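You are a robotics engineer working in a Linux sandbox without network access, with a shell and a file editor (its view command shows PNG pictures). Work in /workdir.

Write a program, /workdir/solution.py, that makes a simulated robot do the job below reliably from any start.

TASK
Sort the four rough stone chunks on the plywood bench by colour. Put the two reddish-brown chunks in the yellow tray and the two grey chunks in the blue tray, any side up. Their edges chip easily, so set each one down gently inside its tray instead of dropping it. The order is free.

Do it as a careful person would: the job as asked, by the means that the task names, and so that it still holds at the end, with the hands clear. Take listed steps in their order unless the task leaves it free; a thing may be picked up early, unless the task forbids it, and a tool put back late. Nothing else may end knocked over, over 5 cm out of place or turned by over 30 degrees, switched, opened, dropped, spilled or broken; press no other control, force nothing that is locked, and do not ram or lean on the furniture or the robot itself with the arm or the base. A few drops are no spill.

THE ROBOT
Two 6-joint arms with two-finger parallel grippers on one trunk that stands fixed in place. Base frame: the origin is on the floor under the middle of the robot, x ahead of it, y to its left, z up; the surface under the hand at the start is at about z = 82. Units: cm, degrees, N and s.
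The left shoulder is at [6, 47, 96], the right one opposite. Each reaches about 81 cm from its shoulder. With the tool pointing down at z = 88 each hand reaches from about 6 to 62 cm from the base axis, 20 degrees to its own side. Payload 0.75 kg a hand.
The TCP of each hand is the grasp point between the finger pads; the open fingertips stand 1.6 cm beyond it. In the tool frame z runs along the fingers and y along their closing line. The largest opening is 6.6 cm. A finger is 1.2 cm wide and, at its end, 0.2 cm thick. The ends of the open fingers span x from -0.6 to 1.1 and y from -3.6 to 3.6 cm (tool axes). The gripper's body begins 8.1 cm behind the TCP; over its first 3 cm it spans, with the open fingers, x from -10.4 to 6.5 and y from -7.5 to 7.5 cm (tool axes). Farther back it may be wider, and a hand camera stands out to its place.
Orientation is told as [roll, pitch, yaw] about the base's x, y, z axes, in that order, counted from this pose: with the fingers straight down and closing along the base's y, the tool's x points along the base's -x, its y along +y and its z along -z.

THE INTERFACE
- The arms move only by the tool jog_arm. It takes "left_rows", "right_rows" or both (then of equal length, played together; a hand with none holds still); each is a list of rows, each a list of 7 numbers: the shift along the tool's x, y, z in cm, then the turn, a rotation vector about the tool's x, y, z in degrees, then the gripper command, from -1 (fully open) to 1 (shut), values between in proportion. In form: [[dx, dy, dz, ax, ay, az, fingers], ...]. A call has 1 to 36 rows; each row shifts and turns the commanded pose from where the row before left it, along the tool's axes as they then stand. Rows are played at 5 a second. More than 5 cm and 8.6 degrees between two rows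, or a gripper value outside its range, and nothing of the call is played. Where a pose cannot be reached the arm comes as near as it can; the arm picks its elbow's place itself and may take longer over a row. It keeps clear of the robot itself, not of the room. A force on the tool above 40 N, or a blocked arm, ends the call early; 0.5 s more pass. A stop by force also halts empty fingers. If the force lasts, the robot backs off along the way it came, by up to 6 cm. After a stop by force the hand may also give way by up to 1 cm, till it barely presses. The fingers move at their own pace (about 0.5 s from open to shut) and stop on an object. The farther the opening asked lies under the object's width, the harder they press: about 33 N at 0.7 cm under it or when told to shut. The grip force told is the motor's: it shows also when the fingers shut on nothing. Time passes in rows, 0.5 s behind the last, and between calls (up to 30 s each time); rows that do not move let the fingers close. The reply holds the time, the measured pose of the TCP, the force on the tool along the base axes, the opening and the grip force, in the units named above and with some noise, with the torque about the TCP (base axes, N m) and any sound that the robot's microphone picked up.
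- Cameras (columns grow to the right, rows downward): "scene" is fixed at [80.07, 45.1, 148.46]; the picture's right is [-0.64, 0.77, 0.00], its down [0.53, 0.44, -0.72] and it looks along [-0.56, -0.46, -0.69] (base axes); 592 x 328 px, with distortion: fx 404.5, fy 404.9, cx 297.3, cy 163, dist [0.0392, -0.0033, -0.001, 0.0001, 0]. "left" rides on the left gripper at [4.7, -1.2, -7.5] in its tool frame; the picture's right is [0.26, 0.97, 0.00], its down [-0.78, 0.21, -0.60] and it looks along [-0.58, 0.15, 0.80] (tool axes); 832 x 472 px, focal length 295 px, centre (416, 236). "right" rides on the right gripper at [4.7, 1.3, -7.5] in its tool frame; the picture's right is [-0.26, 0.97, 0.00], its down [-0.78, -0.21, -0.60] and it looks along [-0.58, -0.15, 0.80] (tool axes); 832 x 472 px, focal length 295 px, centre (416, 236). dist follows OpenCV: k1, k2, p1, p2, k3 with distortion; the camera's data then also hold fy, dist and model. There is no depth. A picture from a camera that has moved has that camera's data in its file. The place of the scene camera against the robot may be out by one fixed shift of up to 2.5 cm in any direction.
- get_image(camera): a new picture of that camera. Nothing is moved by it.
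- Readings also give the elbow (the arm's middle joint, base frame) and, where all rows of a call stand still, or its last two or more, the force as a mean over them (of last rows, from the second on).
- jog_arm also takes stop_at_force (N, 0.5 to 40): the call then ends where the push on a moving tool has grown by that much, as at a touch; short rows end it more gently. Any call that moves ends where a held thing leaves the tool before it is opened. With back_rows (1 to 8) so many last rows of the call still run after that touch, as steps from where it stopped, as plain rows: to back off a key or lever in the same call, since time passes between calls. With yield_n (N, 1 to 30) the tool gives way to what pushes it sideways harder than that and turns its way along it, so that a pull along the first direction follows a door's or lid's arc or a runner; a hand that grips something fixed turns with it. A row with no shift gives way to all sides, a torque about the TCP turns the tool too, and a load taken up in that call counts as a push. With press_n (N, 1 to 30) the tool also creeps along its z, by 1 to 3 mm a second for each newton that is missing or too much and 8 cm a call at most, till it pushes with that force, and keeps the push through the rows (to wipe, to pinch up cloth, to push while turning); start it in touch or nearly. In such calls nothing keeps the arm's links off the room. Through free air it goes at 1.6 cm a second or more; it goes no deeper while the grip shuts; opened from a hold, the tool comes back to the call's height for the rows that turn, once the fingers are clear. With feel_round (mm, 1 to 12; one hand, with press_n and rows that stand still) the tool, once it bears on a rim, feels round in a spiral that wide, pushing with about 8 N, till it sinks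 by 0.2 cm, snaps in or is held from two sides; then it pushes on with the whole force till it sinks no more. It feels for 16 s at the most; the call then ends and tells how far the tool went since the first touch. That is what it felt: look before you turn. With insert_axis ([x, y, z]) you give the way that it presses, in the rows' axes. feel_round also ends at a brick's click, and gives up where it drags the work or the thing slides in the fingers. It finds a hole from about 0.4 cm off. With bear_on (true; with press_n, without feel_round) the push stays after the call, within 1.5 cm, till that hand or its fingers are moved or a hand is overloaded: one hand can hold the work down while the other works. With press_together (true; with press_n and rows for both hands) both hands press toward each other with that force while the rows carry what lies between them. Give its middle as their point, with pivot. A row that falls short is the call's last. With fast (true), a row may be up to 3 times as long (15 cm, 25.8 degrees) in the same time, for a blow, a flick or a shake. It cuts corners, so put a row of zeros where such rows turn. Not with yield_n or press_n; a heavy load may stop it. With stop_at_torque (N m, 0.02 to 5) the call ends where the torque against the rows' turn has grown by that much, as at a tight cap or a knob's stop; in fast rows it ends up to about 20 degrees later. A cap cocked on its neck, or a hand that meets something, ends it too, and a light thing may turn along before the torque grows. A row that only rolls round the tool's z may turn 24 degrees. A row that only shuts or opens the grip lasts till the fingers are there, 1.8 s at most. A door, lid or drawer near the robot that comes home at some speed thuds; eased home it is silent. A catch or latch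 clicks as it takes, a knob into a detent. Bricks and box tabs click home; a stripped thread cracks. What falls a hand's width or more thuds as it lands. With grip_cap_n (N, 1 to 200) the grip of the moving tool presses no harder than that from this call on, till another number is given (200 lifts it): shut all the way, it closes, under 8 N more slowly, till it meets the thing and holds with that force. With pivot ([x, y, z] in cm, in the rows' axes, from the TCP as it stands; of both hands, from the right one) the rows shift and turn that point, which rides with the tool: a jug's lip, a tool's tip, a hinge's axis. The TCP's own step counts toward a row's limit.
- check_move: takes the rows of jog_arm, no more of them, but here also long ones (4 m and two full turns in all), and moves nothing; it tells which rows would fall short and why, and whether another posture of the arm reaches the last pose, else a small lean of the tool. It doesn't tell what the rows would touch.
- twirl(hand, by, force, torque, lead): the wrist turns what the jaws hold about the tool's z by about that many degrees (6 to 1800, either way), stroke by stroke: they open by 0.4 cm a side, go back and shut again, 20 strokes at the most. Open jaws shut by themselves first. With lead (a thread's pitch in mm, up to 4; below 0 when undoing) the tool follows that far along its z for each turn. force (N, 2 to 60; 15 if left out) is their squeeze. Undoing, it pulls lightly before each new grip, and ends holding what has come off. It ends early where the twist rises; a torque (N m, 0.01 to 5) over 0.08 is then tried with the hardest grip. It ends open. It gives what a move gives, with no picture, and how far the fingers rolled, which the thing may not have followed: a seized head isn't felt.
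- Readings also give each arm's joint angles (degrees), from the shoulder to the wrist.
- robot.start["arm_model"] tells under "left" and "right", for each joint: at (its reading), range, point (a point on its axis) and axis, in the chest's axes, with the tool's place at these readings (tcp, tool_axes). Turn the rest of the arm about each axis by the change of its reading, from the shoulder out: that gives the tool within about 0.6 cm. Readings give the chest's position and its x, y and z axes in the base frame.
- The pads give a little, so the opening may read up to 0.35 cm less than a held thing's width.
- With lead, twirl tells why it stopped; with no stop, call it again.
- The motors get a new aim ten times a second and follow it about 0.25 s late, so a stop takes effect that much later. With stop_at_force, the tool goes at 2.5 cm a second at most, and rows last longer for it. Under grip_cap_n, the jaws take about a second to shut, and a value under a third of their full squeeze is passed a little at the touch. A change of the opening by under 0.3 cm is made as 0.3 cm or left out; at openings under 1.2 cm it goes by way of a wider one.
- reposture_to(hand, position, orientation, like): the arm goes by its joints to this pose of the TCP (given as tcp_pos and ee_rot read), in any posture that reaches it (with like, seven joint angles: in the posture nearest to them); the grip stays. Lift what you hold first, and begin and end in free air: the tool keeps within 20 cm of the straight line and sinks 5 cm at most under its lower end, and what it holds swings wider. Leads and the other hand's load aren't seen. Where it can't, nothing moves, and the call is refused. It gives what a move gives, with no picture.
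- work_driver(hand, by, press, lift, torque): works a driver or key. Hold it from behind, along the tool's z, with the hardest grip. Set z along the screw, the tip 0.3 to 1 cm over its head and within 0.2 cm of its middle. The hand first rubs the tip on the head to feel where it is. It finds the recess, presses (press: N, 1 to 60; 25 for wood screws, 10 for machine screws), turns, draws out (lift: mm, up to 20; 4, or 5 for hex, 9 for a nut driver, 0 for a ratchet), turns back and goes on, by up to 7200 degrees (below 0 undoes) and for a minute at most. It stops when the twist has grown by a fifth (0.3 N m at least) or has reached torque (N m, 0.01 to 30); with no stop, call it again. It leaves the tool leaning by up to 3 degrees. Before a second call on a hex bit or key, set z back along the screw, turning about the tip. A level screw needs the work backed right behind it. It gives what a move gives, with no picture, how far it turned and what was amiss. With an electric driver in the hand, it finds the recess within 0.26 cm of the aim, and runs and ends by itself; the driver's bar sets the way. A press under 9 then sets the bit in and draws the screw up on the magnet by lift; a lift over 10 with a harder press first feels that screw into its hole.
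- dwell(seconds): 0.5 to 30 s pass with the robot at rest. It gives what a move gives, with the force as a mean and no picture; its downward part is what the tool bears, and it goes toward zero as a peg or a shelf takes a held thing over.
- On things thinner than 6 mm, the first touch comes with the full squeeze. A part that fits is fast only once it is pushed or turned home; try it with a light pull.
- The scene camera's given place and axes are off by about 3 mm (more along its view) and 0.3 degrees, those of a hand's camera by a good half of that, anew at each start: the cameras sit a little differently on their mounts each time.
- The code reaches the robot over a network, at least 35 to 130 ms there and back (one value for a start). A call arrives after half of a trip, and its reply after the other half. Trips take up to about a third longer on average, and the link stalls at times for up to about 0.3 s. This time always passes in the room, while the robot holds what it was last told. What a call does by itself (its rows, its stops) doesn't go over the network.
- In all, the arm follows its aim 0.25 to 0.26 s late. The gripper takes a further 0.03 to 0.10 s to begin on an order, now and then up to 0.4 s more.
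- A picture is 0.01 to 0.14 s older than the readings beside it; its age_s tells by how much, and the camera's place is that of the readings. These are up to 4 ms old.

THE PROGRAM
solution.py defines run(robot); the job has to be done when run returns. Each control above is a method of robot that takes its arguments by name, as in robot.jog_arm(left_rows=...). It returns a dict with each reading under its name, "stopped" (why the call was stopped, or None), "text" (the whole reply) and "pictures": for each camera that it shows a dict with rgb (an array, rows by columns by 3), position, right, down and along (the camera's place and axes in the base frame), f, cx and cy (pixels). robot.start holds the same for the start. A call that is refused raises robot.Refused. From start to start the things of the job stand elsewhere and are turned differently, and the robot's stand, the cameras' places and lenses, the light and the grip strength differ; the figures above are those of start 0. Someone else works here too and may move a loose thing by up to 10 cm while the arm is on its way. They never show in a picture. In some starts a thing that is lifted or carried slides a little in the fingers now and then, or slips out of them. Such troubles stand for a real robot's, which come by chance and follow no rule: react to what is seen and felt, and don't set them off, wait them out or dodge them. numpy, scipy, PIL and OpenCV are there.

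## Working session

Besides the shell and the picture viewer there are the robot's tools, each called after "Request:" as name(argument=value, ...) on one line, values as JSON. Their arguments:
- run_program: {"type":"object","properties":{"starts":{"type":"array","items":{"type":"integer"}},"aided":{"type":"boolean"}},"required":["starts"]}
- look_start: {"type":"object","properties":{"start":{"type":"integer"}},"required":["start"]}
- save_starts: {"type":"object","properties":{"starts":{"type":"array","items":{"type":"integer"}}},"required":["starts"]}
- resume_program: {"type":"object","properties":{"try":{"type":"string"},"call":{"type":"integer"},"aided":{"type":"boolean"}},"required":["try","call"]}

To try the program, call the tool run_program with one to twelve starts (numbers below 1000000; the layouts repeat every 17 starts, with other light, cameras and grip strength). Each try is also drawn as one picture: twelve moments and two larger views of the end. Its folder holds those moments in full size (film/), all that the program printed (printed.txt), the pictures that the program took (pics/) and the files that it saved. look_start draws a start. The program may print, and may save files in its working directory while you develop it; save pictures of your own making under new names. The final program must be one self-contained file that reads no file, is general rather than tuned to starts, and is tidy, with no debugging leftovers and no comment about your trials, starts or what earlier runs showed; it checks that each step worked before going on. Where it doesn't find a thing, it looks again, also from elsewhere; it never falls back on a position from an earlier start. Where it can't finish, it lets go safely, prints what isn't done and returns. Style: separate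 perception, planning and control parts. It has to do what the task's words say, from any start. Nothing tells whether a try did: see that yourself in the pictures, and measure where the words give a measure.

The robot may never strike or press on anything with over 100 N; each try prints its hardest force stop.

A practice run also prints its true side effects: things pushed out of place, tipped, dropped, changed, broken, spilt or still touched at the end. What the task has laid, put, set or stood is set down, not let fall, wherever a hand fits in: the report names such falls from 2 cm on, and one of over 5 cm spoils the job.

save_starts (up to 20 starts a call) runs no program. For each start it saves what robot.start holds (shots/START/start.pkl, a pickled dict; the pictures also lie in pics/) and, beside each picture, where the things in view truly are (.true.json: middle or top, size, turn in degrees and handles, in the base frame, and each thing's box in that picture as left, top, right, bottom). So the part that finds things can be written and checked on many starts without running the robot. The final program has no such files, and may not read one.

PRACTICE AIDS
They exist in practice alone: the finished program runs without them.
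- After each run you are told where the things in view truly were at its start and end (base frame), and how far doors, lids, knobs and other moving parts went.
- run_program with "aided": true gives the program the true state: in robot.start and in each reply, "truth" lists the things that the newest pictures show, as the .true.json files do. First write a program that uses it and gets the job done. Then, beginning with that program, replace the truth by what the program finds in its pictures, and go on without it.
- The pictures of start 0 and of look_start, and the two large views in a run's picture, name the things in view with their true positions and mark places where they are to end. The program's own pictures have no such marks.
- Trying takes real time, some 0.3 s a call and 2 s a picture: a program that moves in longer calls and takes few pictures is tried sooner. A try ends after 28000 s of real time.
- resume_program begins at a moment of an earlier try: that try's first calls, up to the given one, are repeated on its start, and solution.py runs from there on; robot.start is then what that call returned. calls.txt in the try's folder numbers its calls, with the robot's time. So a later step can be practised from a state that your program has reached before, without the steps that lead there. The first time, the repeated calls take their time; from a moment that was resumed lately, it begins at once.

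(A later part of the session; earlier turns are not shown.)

```bash
cd /workdir && ls && wc -l src/*.py && cat mk.sh && cat src/p0_head.py src/p1_perc.py
```

```text
col.py
dbg.py
dbg2.py
desc.py
ed.py
explib.py
feat.py
fing.py
fitcam.py
lib.py
mk.sh
mont.py
old
old2
pics
runs
shim.py
shots
show.py
show2.py
solution.py
src
start0
t_all.py
t_bot.py
t_feat.py
t_hand.py
t_hold.py
t_scene.py
t_tray.py
tr.sh
v_tray.py
  119 src/p0_head.py
  281 src/p1_perc.py
   73 src/p2_tray.py
  211 src/p3_plan.py
  510 src/p4_ctrl.py
 1194 total
#!/bin/bash
cd /workdir; cat src/p*.py > solution.py; [ "$1" = final ] || cat shim.py >> solution.py; python -c "import solution" && wc -l solution.py
"""Sort the stone chunks by colour: reddish-brown to the yellow tray, grey to the blue tray.

Perception  finds chunks, trays and clutter in the scene and hand pictures.
Planning    chooses the arm, the grasp and the place where a chunk is set down.
Control     moves the arms, feels for touch and checks every step.

Lengths are in cm, angles in degrees, places in the base frame unless told otherwise.
"""
import itertools
from contextlib import suppress
from dataclasses import dataclass, replace
from functools import partial

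import cv2
import numpy as np
from scipy.optimize import least_squares
from scipy.spatial.transform import Rotation

TRAY_FOR = {"red": "yellow", "grey": "blue"}
CHUNKS_PER_TRAY = 2

BENCH_Z = 82.0
WORK_AREA = ((24.0, 66.0), (-58.0, 58.0))      # x and y ranges that are searched
CHUNK_HEIGHT = 3.1
CHUNK_Z = BENCH_Z + CHUNK_HEIGHT / 2
TRAY_SIZE = np.array([15.0, 11.0, 4.0])
TRAY_WALL = 0.4                                # also the thickness of its floor
RIM_Z = BENCH_Z + TRAY_SIZE[2]

MAX_GAP = 6.6
PAD = np.array([0.2, 0.0, 0.0])                # middle of the pads, tool frame
# Cuts through a finger from its tip up: tool z, x from, x to, and inner and outer
# face measured outward from half the gap.
FINGER = np.array([[1.6, -0.25, 0.85, 0.0, 0.2],
                   [-0.4, -1.0, 1.4, 0.15, 1.25],
                   [-2.7, -1.9, 2.0, 0.35, 2.4],
                   [-3.9, -2.3, 2.6, 0.45, 2.6],
                   [-5.2, -2.4, 2.6, 0.55, 2.7],
                   [-8.1, -1.9, 1.9, 0.8, 2.7]])
# The underside of the gripper's body, tool frame.
BODY = np.array([[x, y, -8.1] for x, y in ((6.5, 4), (3, 7.5), (-4, 7.5), (-10.4, 4),
                                           (-10.4, -4), (-4, -7.5), (3, -7.5), (6.5, -4))])


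# ========================================================================= geometry

def turn(axes, degrees):
    return Rotation.from_euler(axes, degrees, degrees=True).as_matrix()


def flat_turn(degrees):
    cos, sin = direction(degrees)
    return np.array([[cos, -sin], [sin, cos]])


def lean(angles):
    """The rotation by a rotation vector in degrees; its z may be left out."""
    return Rotation.from_rotvec(np.append(angles, 0.0)[:3], degrees=True).as_matrix()


def direction(degrees):
    return np.array([np.cos(np.radians(degrees)), np.sin(np.radians(degrees))])


def distance(a, b):
    return np.linalg.norm(a - b, axis=-1)


def at_height(points, z):
    return np.concatenate([points, np.full(np.shape(points)[:-1] + (1,), z)], axis=-1)


def nearest_half_turn(angle, wanted):
    """The angle, give or take half turns, that is nearest to the wanted one."""
    return wanted + (angle - wanted + 90) % 180 - 90


def in_work_area(point):
    return all(low < value < high for value, (low, high) in zip(point, WORK_AREA))


def bench_grid(spacing):
    return np.array(list(itertools.product(*(np.arange(low, high, spacing) for low, high in WORK_AREA))))


def convex_hull(points):
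    return points[cv2.convexHull(points.astype(np.float32), returnPoints=False)[:, 0]]


def polygon_area(polygon):
    return cv2.contourArea(polygon.astype(np.float32))


def polygon_centre(polygon):
    moments = cv2.moments(polygon.astype(np.float32))
    return np.array([moments["m10"], moments["m01"]]) / moments["m00"]


def along_polygon(corners, spacing):
    """Points no farther than spacing apart round a closed polygon."""
    return np.vstack([np.linspace(a, b, int(distance(a, b) / spacing) + 1, endpoint=False)
                      for a, b in zip(corners, np.roll(corners, -1, axis=0))])


def distance_outside(polygon, points):
    """Signed distance of points from a convex polygon; below zero inside."""
    edges = np.roll(polygon, -1, axis=0) - polygon
    normals = edges[:, ::-1] * [1, -1] / np.linalg.norm(edges, axis=1, keepdims=True).clip(1e-9)
    normals *= np.sign(np.sum((polygon - polygon.mean(axis=0)) * normals, axis=1, keepdims=True))
    return np.max(points @ normals.T - np.sum(polygon * normals, axis=1), axis=-1)


def finger_corners(gap, side):
    """Corners of one finger's cuts in the tool frame, [cut, corner, xyz]; side is +1 or -1."""
    return np.array([[[x, side * (gap / 2 + y), z] for x, y in
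                      ((x0, inner), (x1, inner), (x1, outer), (x0, outer))]
                     for z, x0, x1, inner, outer in FINGER])


# ======================================================================= perception

# Per colour of stone, relative to the plywood: the ranges of log(red / green) and of
# log(blue / green), and how much the former and the log brightness may vary over one chunk.
STONE_LOOKS = {"red": ((0.13, 0.42), (-0.3, 0.3), 0.12, 0.47),
               "grey": ((-0.31, -0.1), (0.14, 0.52), 0.04, 0.31)}


@dataclass(eq=False)
class Chunk:
    colour: str
    centre: np.ndarray       # x, y
    shape: np.ndarray        # convex outline seen from above, about the centre
    pixel: np.ndarray        # the centre in the picture
    whole: bool              # not cut off by a finger or by the picture's edge
    in_tray: bool            # a tray's colour shows round it
    score: float             # how like a chunk's its outline is

    @property
    def outline(self):
        return self.centre + self.shape


@dataclass
class Tray:
    colour: str
    centre: np.ndarray       # x, y
    yaw: float               # heading from its near end to its far end

    def corners(self):
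        signs = np.array([[1, 1], [-1, 1], [-1, -1], [1, -1]])
        return self.centre + signs * TRAY_SIZE[:2] / 2 @ flat_turn(self.yaw).T

    def depth_inside(self, points):
        """How far points lie inside the outer wall; below zero outside."""
        return np.min(TRAY_SIZE[:2] / 2 - np.abs((points - self.centre) @ flat_turn(self.yaw)), axis=-1)

    def holds(self, chunk):
        return self.depth_inside(chunk.centre) > 1.5

    def carries(self, chunk, to):
        """The chunk as it lies once this tray has got to another place."""
        rotation = flat_turn(nearest_half_turn(to.yaw - self.yaw, 0))
        return replace(chunk, centre=to.centre + rotation @ (chunk.centre - self.centre),
                       shape=chunk.shape @ rotation.T)


class Camera:
    """Where a picture was taken from, and its lens."""

    def __init__(self, position, axes, lens):
        self.position, self.axes, self.lens = position, axes, lens

    @classmethod
    def of(cls, picture):
        axes = np.array([picture[key] for key in ("right", "down", "along")], float).T
        matrix = np.array([[picture["f"], 0, picture["cx"] - 0.5],
                           [0, picture.get("fy", picture["f"]), picture["cy"] - 0.5], [0, 0, 1]])
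        distortion = np.array(picture.get("dist", np.zeros(5)), float)
        return cls(np.array(picture["position"], float), axes, (matrix, distortion))

    def pixel_size(self, points):
        """The width of a pixel at these points."""
        return (points - self.position) @ self.axes[:, 2] / self.lens[0][0, 0]

    def project(self, points):
        matrix, (k1, k2, *_) = self.lens
        local = (points - self.position) @ self.axes
        flat = local[..., :2] / np.maximum(local[..., 2:], 0.2)
        r2 = np.minimum(np.sum(flat ** 2, axis=-1, keepdims=True), 2.0)
        return flat * (1 + k1 * r2 + k2 * r2 ** 2) * np.diag(matrix)[:2] + matrix[:2, 2]

    def on_plane(self, pixels, z):
        """The x, y where the sight lines through these pixels meet the height z."""
        flat = cv2.undistortPoints(np.asarray(pixels, float).reshape(-1, 1, 2), *self.lens)[:, 0]
        rays = np.c_[flat, np.ones(len(flat))] @ self.axes.T
        reach = (z - self.position[2]) / np.minimum(rays[:, 2:], -0.02)
        return (self.position[:2] + reach * rays[:, :2]).reshape(np.shape(pixels))


def log_colour(rgb, blur):
    """Per pixel: log of red over green, log of blue over green, log of green."""
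    red, green, blue = cv2.split(np.log(cv2.GaussianBlur(rgb.astype(np.float32), (0, 0), blur) + 4))
    return cv2.merge([red - green, blue - green, green])


def sample(image, pixels):
    """The image's values at the pixels; those outside it count as on its edge."""
    column, row = np.moveaxis(np.round(pixels).astype(int), -1, 0)
    return image[row.clip(0, image.shape[0] - 1), column.clip(0, image.shape[1] - 1)]


def disc(radius):
    return cv2.getStructuringElement(cv2.MORPH_ELLIPSE, (2 * radius + 1, 2 * radius + 1))


def grown(mask, radius):
    return cv2.dilate(mask.astype(np.uint8), disc(radius)) > 0


def without_specks(mask, radius):
    return cv2.morphologyEx(mask.astype(np.uint8), cv2.MORPH_OPEN, disc(radius)) > 0


def outer_contours(mask):
    contours, _ = cv2.findContours(mask.astype(np.uint8), cv2.RETR_CCOMP, cv2.CHAIN_APPROX_NONE)
    return [c[:, 0] for c in contours if cv2.contourArea(c, oriented=True) < -15]


def pushed_out(contour, pixels):
    outward = contour - contour.mean(axis=0)
    return contour + pixels * outward / np.linalg.norm(outward, axis=1, keepdims=True).clip(1)


def cut_at_waist(contour):
    """The two halves of an outline that is pinched in, as that of two touching chunks is."""
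    depth = -distance_outside(convex_hull(contour).astype(float), contour)
    first = np.argmax(depth)
    contour, depth = np.roll(contour, -first, axis=0), np.roll(depth, -first)
    others = np.arange(len(contour) // 4, 3 * len(contour) // 4)
    second = others[np.argmin(distance(contour[others], contour[0]) - depth[others])]
    return contour[:second], contour[second:]


def wood_tint(picture):
    """The plywood's colour in this camera: the commonest warm tint on the bench."""
    points = bench_grid(0.5)
    pixels = Camera.of(picture).project(at_height(points[points[:, 0] > 36], BENCH_Z))
    pixels = pixels[np.all((pixels > 0) & (pixels < picture["rgb"].shape[1::-1]), axis=1)]
    colours = sample(log_colour(picture["rgb"], 1.5), pixels)
    colours = colours[colours[:, 2] > np.percentile(colours[:, 2], 90) - 0.7, :2]
    colours = colours[(colours[:, 0] > 0.1) & (colours[:, 1] < -0.05) & (colours[:, 1] > -0.9)]
    tint = np.median(colours, axis=0)
    for _ in range(3):
        tint = np.median(colours[distance(colours, tint) < 0.2], axis=0)
    return tint


class View:
    """One picture, with its colours told relative to the plywood's."""

    def __init__(self, picture, tint, hand=None):
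        """hand, for a camera that rides on one: its TCP, axes, gap and whether it holds a chunk."""
        self.read_camera = Camera.of(picture)
        self.pivot = hand[0] if hand else self.read_camera.position
        self.grain = 2 if hand else 1
        colour = log_colour(picture["rgb"], 0.7 * self.grain)
        self.red, self.blue = colour[..., 0] - tint[0], colour[..., 1] - tint[1]
        self.light = colour[..., 2] - np.percentile(colour[..., 2], 85)
        self.woody = (np.abs(self.red + 0.4 * self.blue) < 0.09) & (np.abs(self.blue) < 0.3) & (self.light > -2.0)
        self.hidden = self._hand_mask(*hand) if hand else np.zeros(self.red.shape, bool)
        self.unsure = grown(self.hidden, 4)
        self.unsure[:3] = self.unsure[-3:] = self.unsure[:, :3] = self.unsure[:, -3:] = True
        self.trays = {colour: self._tray_mask(colour) for colour in TRAY_FOR.values()}

    def camera(self, skew=(0.0, 0.0), shift=0.0):
        """The camera, if the hand truly is turned by skew and moved by shift from its readings."""
        read, rotation = self.read_camera, lean(skew)
        return Camera(self.pivot + rotation @ (read.position - self.pivot) + shift, rotation @ read.axes, read.lens)

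    def _silhouette(self, solids):
        mask = np.zeros(self.red.shape, np.uint8)
        for points in solids:
            cv2.fillConvexPoly(mask, convex_hull(self.read_camera.project(points)).astype(np.int32), 1)
        return mask

    def _hand_mask(self, tcp, axes, gap, holding):
        cuts = [tcp + finger_corners(gap, side) @ axes.T for side in (1, -1)]
        fingers = self._silhouette(np.vstack(pair) for finger in cuts for pair in zip(finger, finger[1:]))
        mask = (cv2.erode(fingers, disc(8)) > 0) | (grown(fingers, 14) & (self.light < -1.3))
        if holding:
            ring = direction(np.arange(0, 360, 30)).T * [3.4, 3.0]
            load = np.vstack([at_height(ring, 0.3), at_height(0.8 * ring, -1.3)])
            mask |= self._silhouette([tcp + (PAD + load) @ axes.T]) > 0
        return mask

    def _tray_mask(self, colour):
        if colour == "yellow":
            yellow = (self.blue + 0.5 * self.red < -0.25) & (self.light > -2.2) & ~self.hidden
            return without_specks(yellow, self.grain)
        bluish = (self.blue - self.red > 0.36) & (self.red < -0.07) & (self.blue + self.red > -0.05) & ~self.hidden
        core = without_specks(bluish & (self.red < -0.26) & (self.blue > 0.46), self.grain)
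        blurred_edge = grown(core, 2 * self.grain)
        shaded_wall = grown(core, 8) & (self.light < -1.25)
        return without_specks(bluish & (blurred_edge | shaded_wall), self.grain)

    def clutter_distance(self, but=None):
        """Per pixel, the distance in pixels to anything but bare wood and the chunk `but`."""
        clutter = ~self.woody & ~self.unsure
        if but:
            solid = np.vstack([at_height(but.outline, CHUNK_Z + dz) for dz in (-0.8, 0.8)])
            clutter &= ~grown(self._silhouette([solid]), 5)
        return cv2.distanceTransform((~without_specks(clutter, 3)).astype(np.uint8), cv2.DIST_L2, 3).clip(0, 1e3)

    def _likeness(self, colour):
        """A map that is near zero on wood and trays, and about 0.25 on a chunk of this colour."""
        if colour == "red":
            likeness = self.red + 0.4 * np.minimum(self.blue, 0.15) - np.maximum(self.blue - 0.35, 0)
        else:
            likeness = 0.35 * self.blue - 0.7 * self.red
            likeness -= 3 * np.maximum(-0.29 - self.red, 0) + 3 * np.maximum(self.red + 0.03, 0) * (likeness > 0)
            likeness -= 0.5 * np.maximum(-1.5 - self.light, 0)
        return np.where(self.hidden, 0, np.clip(likeness, -0.1, 0.45)).astype(np.float32)

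    def chunks(self, camera=None, known=None):
        """The sharp-edged, convex, evenly tinted patches of a chunk's size and colour.

        Where a chunk is known to lie, less is asked of its looks.
        """
        camera = camera or self.read_camera
        found = []
        for colour in TRAY_FOR:
            likeness = self._likeness(colour)
            for level in np.arange(0.06, 0.3, 0.025):
                for contour in outer_contours(without_specks(likeness > level, self.grain)):
                    area = polygon_area(camera.on_plane(contour, CHUNK_Z))
                    parts = [contour] if 6 < area < 45 else []
                    parts += cut_at_waist(contour) if 24 < area < 60 else []
                    found += [self._as_chunk(colour, part, likeness, camera, known) for part in parts]
        kept = []
        for chunk in sorted(filter(None, found), key=lambda c: -c.score):
            if all(distance(chunk.centre, other.centre) > 2.8 for other in kept):
                kept.append(chunk)
        return kept

    def _as_chunk(self, colour, contour, likeness, camera, known):
        hull = convex_hull(contour)
        if polygon_area(hull) < 15:
            return None
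        outline = camera.on_plane(hull, CHUNK_Z)
        centre = polygon_centre(outline)
        # An oblique view stretches the outline along the line of sight.
        sight = (centre - camera.position[:2]) / (camera.position[2] - CHUNK_Z)
        excess = (1 - 1 / np.sqrt(1 + 0.4 * sight @ sight)) / (sight @ sight + 1e-9)
        shape = (outline - centre) @ (np.eye(2) - excess * np.outer(sight, sight))
        short, long = sorted(cv2.minAreaRect(shape.astype(np.float32))[1])
        solidity = polygon_area(contour) / polygon_area(hull)
        if not (in_work_area(centre) and 7.5 < polygon_area(shape) < 25 and short > 2.5 and long < 7 and solidity > 0.85):
            return None
        middle = polygon_centre(hull)
        body = np.vstack([middle + k * (contour - middle) for k in (0.2, 0.45, 0.7)])
        ring = middle + 1.4 * (contour - middle)
        ring = ring[~sample(self.unsure, ring)]
        on_wood = sample(self.woody, ring)
        in_tray = sample(self.trays["yellow"], ring) | sample(self.trays["blue"], ring)
        expected = known and known.colour == colour and distance(centre, known.centre) < 2.5
        stands_free = np.sum(on_wood | in_tray) >= 0.55 * len(ring)
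        if not (self._has_tint(colour, body) and (expected or stands_free and self._is_rough(colour, body, ring[on_wood]))):
            return None
        inner, outer = (sample(likeness, pushed_out(contour, step * self.grain)) for step in (-1.5, 1.5))
        sharpness = np.mean(np.clip(inner - outer, -0.1, 0.2)) * solidity ** 4
        if sharpness < (0.03 if expected else 0.05) * self.grain:
            return None
        return Chunk(colour, centre, shape, camera.project(at_height(centre, CHUNK_Z)),
                     whole=sample(self.unsure, contour).mean() < 0.04, in_tray=in_tray.sum() > 0.6 * len(ring),
                     score=sharpness * np.exp(-((long - 4.7) / 3) ** 2 - ((short - 4.0) / 2) ** 2))

    def _has_tint(self, colour, body):
        red, blue = sample(self.red, body), sample(self.blue, body)
        reds, blues, spread, _ = STONE_LOOKS[colour]
        return reds[0] < np.median(red) < reds[1] and blues[0] < np.median(blue) < blues[1] and red.std() < spread

    def _is_rough(self, colour, body, wood):
        """Whether the pixels of body are faceted and matt, as stone is, and not brighter than the wood."""
        light = sample(self.light, body)
        return (0.022 < light.std() < STONE_LOOKS[colour][3]
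                and (len(wood) < len(body) / 5 or np.median(light) < np.percentile(sample(self.light, wood), 75)))


def triangulate(sightings):
    """From (view, chunk) pairs taken at two heights: the hand's skew and the chunk's true centre.

    Only the right skew makes the sight lines meet on the bench. None if no likely skew does.
    """
    def centres(skew):
        return [view.camera(skew).on_plane(chunk.pixel, CHUNK_Z) for view, chunk in sightings]

    skew = least_squares(lambda skew: np.r_[np.subtract(*centres(skew)) / 0.15, skew / 4], np.zeros(2)).x
    return (skew, centres(skew)[-1]) if np.linalg.norm(skew) < 11 else None
```

```bash
cd /workdir && cat src/p2_tray.py src/p3_plan.py
```

```text
@dataclass
class TrayFit:
    tray: Tray
    skew: np.ndarray         # how the hand truly is turned from its readings
    camera: Camera           # of the last view, corrected for that
    doubt: float             # how loosely the pictures fix the tray's place


def tray_border(view, colour, near):
    """Pixels on the silhouette of the tray-coloured patch that stands on wood, and its middle."""
    patches = []
    for contour in outer_contours(view.trays[colour]):
        outline = convex_hull(view.read_camera.on_plane(contour, RIM_Z - 1))
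        if polygon_area(outline) > 3:
            middle = polygon_centre(outline)
            if in_work_area(middle) and (near is None or distance(middle, near) < 19):
                around = pushed_out(contour, 5 * view.grain)
                on_wood = np.sum(sample(view.woody, around)) / max(np.sum(~sample(view.unsure, around)), 1)
                patches.append((min(polygon_area(outline), 150) * min(on_wood, 0.7), middle, contour))
    if not patches:
        return None
    weight, middle, _ = max(patches, key=lambda patch: patch[0])
    border = np.vstack([contour for _, other, contour in patches if distance(other, middle) < 14])
    border = border[distance_outside(convex_hull(border).astype(float), border) > -2.0 * view.grain]
    border = border[~sample(view.unsure, border) & (sample(view.light, pushed_out(border, 3 * view.grain)) > -2.0)]
    return (border[::len(border) // 200 + 1], middle) if weight > 12 and len(border) > 30 else None


def box_misfit(tray, camera, border):
    """How far, in pixels, the border lies outside the silhouette of the tray."""
    nadir, above = camera.position[:2], camera.position[2] - RIM_Z
    foot = nadir + (tray.corners() - nadir) * above / (above + TRAY_SIZE[2])
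    points = camera.on_plane(border, RIM_Z)
    outside = distance_outside(convex_hull(np.vstack([tray.corners(), foot])), points)
    return outside / camera.pixel_size(at_height(points, RIM_Z))


def fit_tray(views, colour, expected=None):
    """Fit the tray's box to its silhouettes, together with the real skew and height of the hand.

    None if the tray is not seen, or if the views do not all show a box of its size in one place.
    """
    seen = [tray_border(view, colour, expected and expected.centre) for view in views]
    if not all(seen):
        return None
    skew_doubt = 3.5 if views[0].hidden.any() else 0.4

    def cameras(v):
        """The hand's error is nearly the same in all views; the last view is the reference."""
        shifts = np.r_[v[7:], 0, 0].reshape(-1, 2)
        return [view.camera(v[3:6], np.r_[shift, v[6]]) for view, shift in zip(views, shifts)]

    def misfits(v):
        return [box_misfit(Tray(colour, v[:2], v[2]), camera, border) for camera, (border, _) in zip(cameras(v), seen)]

    def residuals(v, guess):
        robust = [np.sign(off) * np.sqrt(np.log1p((off / 1.5) ** 2) * 60 / len(off)) for off in misfits(v)]
        turned = nearest_half_turn(v[2] - guess[2], 0)
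        return np.r_[np.concatenate(robust), (v[:2] - guess[:2]) / 6, turned / 30,
                     v[3:6] / skew_doubt, v[6] / 0.6, v[7:] / 0.12]

    places = [(seen[0][1], yaw) for yaw in range(0, 180, 30)]
    places += [(seen[0][1], expected.yaw), (expected.centre, expected.yaw)] if expected else []
    starts = [np.r_[centre, yaw, np.zeros(2 + 2 * len(views))] for centre, yaw in places]
    scale = np.r_[1, 1, 6, 3, 3, 3, np.ones(2 * len(views) - 1)]
    best = min((least_squares(residuals, start, args=(starts[-1] if expected else start,),
                              x_scale=scale, max_nfev=40, ftol=1e-4) for start in starts), key=lambda fit: fit.cost)
    if min(np.mean(np.abs(off) < 3) for off in misfits(best.x)) < 0.6:
        return None
    tray = Tray(colour, best.x[:2], nearest_half_turn(best.x[2], expected.yaw if expected else 0))
    spread = np.linalg.inv(best.jac.T @ best.jac)[:2, :2]
    return TrayFit(tray, best.x[3:6], cameras(best.x)[-1], np.sqrt(np.linalg.eigvalsh(spread)[-1]))

# ========================================================================= planning

FINGERS_DOWN = np.diag([-1.0, 1.0, -1.0])
MAX_TRAY_PITCH = 24.0        # a hand that leans more does not fit into a tray
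MAX_PITCH = 45.0
RELEASE_OPENING = 1.1


@dataclass(frozen=True)
class Pose:
    position: np.ndarray     # of the TCP
    yaw: float               # the heading in which the hand's camera looks
    tilt: np.ndarray         # rotation vector about the base's x and y, from fingers down

    @classmethod
    def of(cls, position, yaw, pitch=0.0, roll=0.0):
        """Pitch leans the fingers forward along the heading; roll raises one above the other."""
        return cls(np.array(position, float), yaw, flat_turn(yaw) @ [roll, -pitch])

    @property
    def axes(self):
        return lean(self.tilt) @ turn("z", self.yaw) @ FINGERS_DOWN

    def shifted(self, shift):
        return replace(self, position=self.position + shift)

    def raised_to(self, z):
        return replace(self, position=at_height(self.position[:2], z))

    def towards(self, other, share):
        return Pose(*(a + share * (b - a) for a, b in zip(vars(self).values(), vars(other).values())))

    def hand_points(self, gap):
        """Points on the fingers and under the body of a hand in this pose."""
        heights = np.arange(FINGER[0, 0], FINGER[-1, 0], -0.8)
        points = [along_polygon(BODY * [k, k, 1], 1.5) for k in (1.0, 0.7)]
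        for side in (1, -1):
            corners = finger_corners(gap, side).reshape(len(FINGER), -1)
            cuts = np.array([np.interp(-heights, -FINGER[:, 0], column) for column in corners.T]).T
            points += [along_polygon(cut.reshape(4, 3), 1.5) for cut in cuts]
        return self.position + np.vstack(points) @ self.axes.T


class Reach:
    """What one arm can reach: its wrist has to stay in a sphere round its shoulder."""

    def __init__(self, model, chest):
        shoulder, elbow, wrist = (chest + model["point"][joint] for joint in (1, 3, 5))
        self.shoulder = shoulder
        self.radius = distance(shoulder, elbow) + distance(elbow, wrist) - 1.4
        self.hand_length = distance(wrist, chest + model["tcp"])

    def heading(self, point):
        return np.degrees(np.arctan2(*(point[:2] - self.shoulder[:2])[::-1]))

    def covers(self, pose):
        return distance(pose.position - self.hand_length * pose.axes[:, 2], self.shoulder) <= self.radius

    def leaned(self, pose, degrees):
        """The pose with the fingers leaning that much more away from the shoulder."""
        return replace(pose, tilt=pose.tilt + degrees * direction(self.heading(pose.position) - 90))

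    def lean_needed(self, pose):
        return next((degrees for degrees in range(60) if self.covers(self.leaned(pose, degrees))), 60)

    def fitted(self, pose):
        return self.leaned(pose, self.lean_needed(pose))

    def pitch_needed(self, point):
        """For a grasp on the bench at this x, y."""
        return self.lean_needed(Pose.of(at_height(point, CHUNK_Z), 0.0))


def viewpoint(reach, eye, pose, height, slope):
    """The pose, backed off to this height so that its position is seen between the fingers.

    The line of sight starts at eye (tool frame) and runs forward by slope for each cm down.
    """
    target = pose.position
    for _ in range(30):
        offset, sight = pose.axes @ (eye * [1, 0, 1]), pose.axes @ [-slope, 0, 1]
        pose = replace(pose, position=target - offset - sight * (target[2] - offset[2] - height) / sight[2])
        if reach.covers(pose):
            break
        pose = reach.leaned(pose, 2)
    return pose


def clearance(points, trays, chunks):
    """For each point, the sideways distance to the nearest tray wall or chunk that is as high."""
    flat, z = points[..., :2], points[..., 2]
    room = np.full(z.shape, 9.0)
    for tray in trays:
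        to_wall = np.abs(tray.depth_inside(flat) - TRAY_WALL / 2) - TRAY_WALL / 2
        room = np.minimum(room, np.hypot(to_wall, np.maximum(z - RIM_Z + 0.6, 0)) - 0.1)
    for chunk in chunks:
        over = np.maximum(z - BENCH_Z - CHUNK_HEIGHT, 0)
        room = np.minimum(room, np.maximum(distance_outside(chunk.outline, flat), over - 0.5))
    return room


def crowding(room, weights=1.0):
    """A cost that grows as points get nearer than a safe margin to something."""
    closeness = weights * np.clip(1 - room / 1.3, 0, 1.5)
    return 3 * closeness.max() + 30 * closeness.mean()


def seen_crowding(points, view, clutter):
    """As crowding, for whatever the picture shows; low things are likelier than tall ones."""
    camera = view.camera()
    pixels = camera.project(points)
    room = np.where(sample(view.unsure, pixels), 1.2, sample(clutter, pixels) * camera.pixel_size(points))
    return crowding(room, np.interp(points[:, 2] - BENCH_Z, [2.0, 4.5, 7.0, 12.0], [1.0, 0.5, 0.2, 0.0]))


@dataclass
class Grasp:
    yaw: float
    pitch: float
    roll: float
    width: float             # of the chunk between the pads
    opening: float
    shape: np.ndarray        # the chunk's outline with x along the hand's heading

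    def pose(self, centre, yaw=None, floor=BENCH_Z):
        """The hand's pose round the chunk, its fingertips on the floor."""
        pose = Pose.of(at_height(centre, floor + CHUNK_HEIGHT / 2), self.yaw if yaw is None else yaw,
                       self.pitch, self.roll)
        axes = pose.axes
        pose = pose.shifted(-axes @ PAD)
        tips = pose.position + np.vstack([finger_corners(self.opening, side)[0] for side in (1, -1)]) @ axes.T
        return pose.shifted(axes[:, 2] * (floor - tips[:, 2].min()) / axes[2, 2])


def jaw_fit(shape):
    """For jaws that close along y: the outline's width there, and how slanted it meets them."""
    edge = along_polygon(shape, 0.1)
    back, front = (edge[np.abs(edge[:, 0] - x) < 0.3, 1] for x in (-0.7, 0.7))
    width = max(back.max(), front.max()) - min(back.min(), front.min())
    return width, (abs(back.max() - front.max()) + abs(back.min() - front.min())) / 1.4


def plan_grasp(reach, chunk, max_pitch, view, trays, others):
    """The grasp with the best mix of narrow, square, upright and clear; None if out of reach."""
    clutter = None if any(tray.holds(chunk) for tray in trays) else view.clutter_distance(but=chunk)
    leans = sorted(itertools.product(np.arange(0, max_pitch + 1, 3), (0, -4, 4, -8, 8)),
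                   key=lambda option: option[0] + 3 * abs(option[1]))
    options = []
    for swing in range(-120, 121, 6):
        yaw = reach.heading(chunk.centre) + swing
        centre = at_height(chunk.centre, CHUNK_Z + 0.5)
        pitch, roll = next((option for option in leans if reach.covers(Pose.of(centre, yaw, *option))), (None, None))
        if pitch is None:
            continue
        shape = chunk.shape @ flat_turn(yaw)
        width, slant = jaw_fit(shape)
        for spare in (2.3, 1.5):
            grasp = Grasp(yaw, pitch, roll, width, min(width + spare, MAX_GAP), shape)
            points = grasp.pose(chunk.centre).hand_points(grasp.opening)
            cost = width + 1.5 * slant + (pitch + 3 * abs(roll)) / 12 + abs(swing) / 250
            cost += 1.2 * (2.3 - (grasp.opening - width)) + crowding(clearance(points, trays, others))
            cost += 0 if clutter is None else seen_crowding(points, view, clutter)
            options.append((cost, grasp))
    return min(options, key=lambda option: option[0])[1] if options else None


def plan_set_down(reach, tray, grasp, gap, others, last):
    """The place and heading in the tray with the most room; None if there is too little.

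    Unless it is the last chunk for this tray, the tray's near end is left free.
    """
    along = np.arange(-4.4 if last or others else 3.2, 4.5, 0.2)
    spots = tray.centre + np.array(list(itertools.product(along, np.arange(-2, 2.1, 0.25)))) @ flat_turn(tray.yaw).T
    best = (-0.2, None)
    for swing in range(-90, 91, 10):
        pose = grasp.pose(np.zeros(2), tray.yaw + swing, BENCH_Z + TRAY_WALL)
        hand = pose.hand_points(gap + RELEASE_OPENING / 2)
        load = at_height(along_polygon(grasp.shape, 0.6) @ flat_turn(pose.yaw).T, CHUNK_Z)
        points = np.vstack([load, hand[hand[:, 2] < RIM_Z + 1]]) + at_height(spots, 0)[:, None]
        room = clearance(points, [tray], others)
        room = np.minimum(room, np.where(points[..., 2] < RIM_Z - 1, tray.depth_inside(points[..., :2]), 9))
        merit = -np.log(np.exp(-6 * room).sum(axis=1)) / 6 + 0.4
        spot = spots[np.argmax(merit)]
        merit = merit.max() - abs(swing) / 300 - reach.lean_needed(pose.shifted(at_height(spot, 0))) / 25
        if merit > best[0]:
            best = (merit, (spot, pose.yaw))
    return best[1]


def plan_stopover(carrier, owner, chunk, grasp, trays, others, bench, view=None):
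    """A free place on the bench that one arm can bring the chunk to and the other take it from."""
    clutter = view and view.clutter_distance(but=chunk)
    ring = direction(np.arange(0, 360, 20)).T
    patch = np.vstack([at_height(radius * ring, CHUNK_Z) for radius in (1, 2.5, 4, 5.5)])
    options = []
    for spot in bench_grid(1.5):
        if distance_outside(bench, spot) > 0 or distance(spot, chunk.centre) > 35:
            continue
        pitch = owner.pitch_needed(spot)
        if pitch > MAX_TRAY_PITCH - 8 or any(tray.depth_inside(spot) > -3 for tray in trays):
            continue
        yaw = grasp.yaw + carrier.heading(spot) - carrier.heading(chunk.centre)
        pose = grasp.pose(spot, yaw)
        points = np.vstack([patch + at_height(spot, 0), pose.hand_points(grasp.opening)])
        cost = pitch / 14 + carrier.lean_needed(pose) / 5 + distance(spot, chunk.centre) / 40
        cost += max(distance_outside(bench, spot) + 3, 0) / 4
        cost += crowding(clearance(points, trays, others)) + (seen_crowding(points, view, clutter) if view else 0)
        options.append((cost, (spot, yaw)))
    return min(options, key=lambda option: option[0])[1] if options else None
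```

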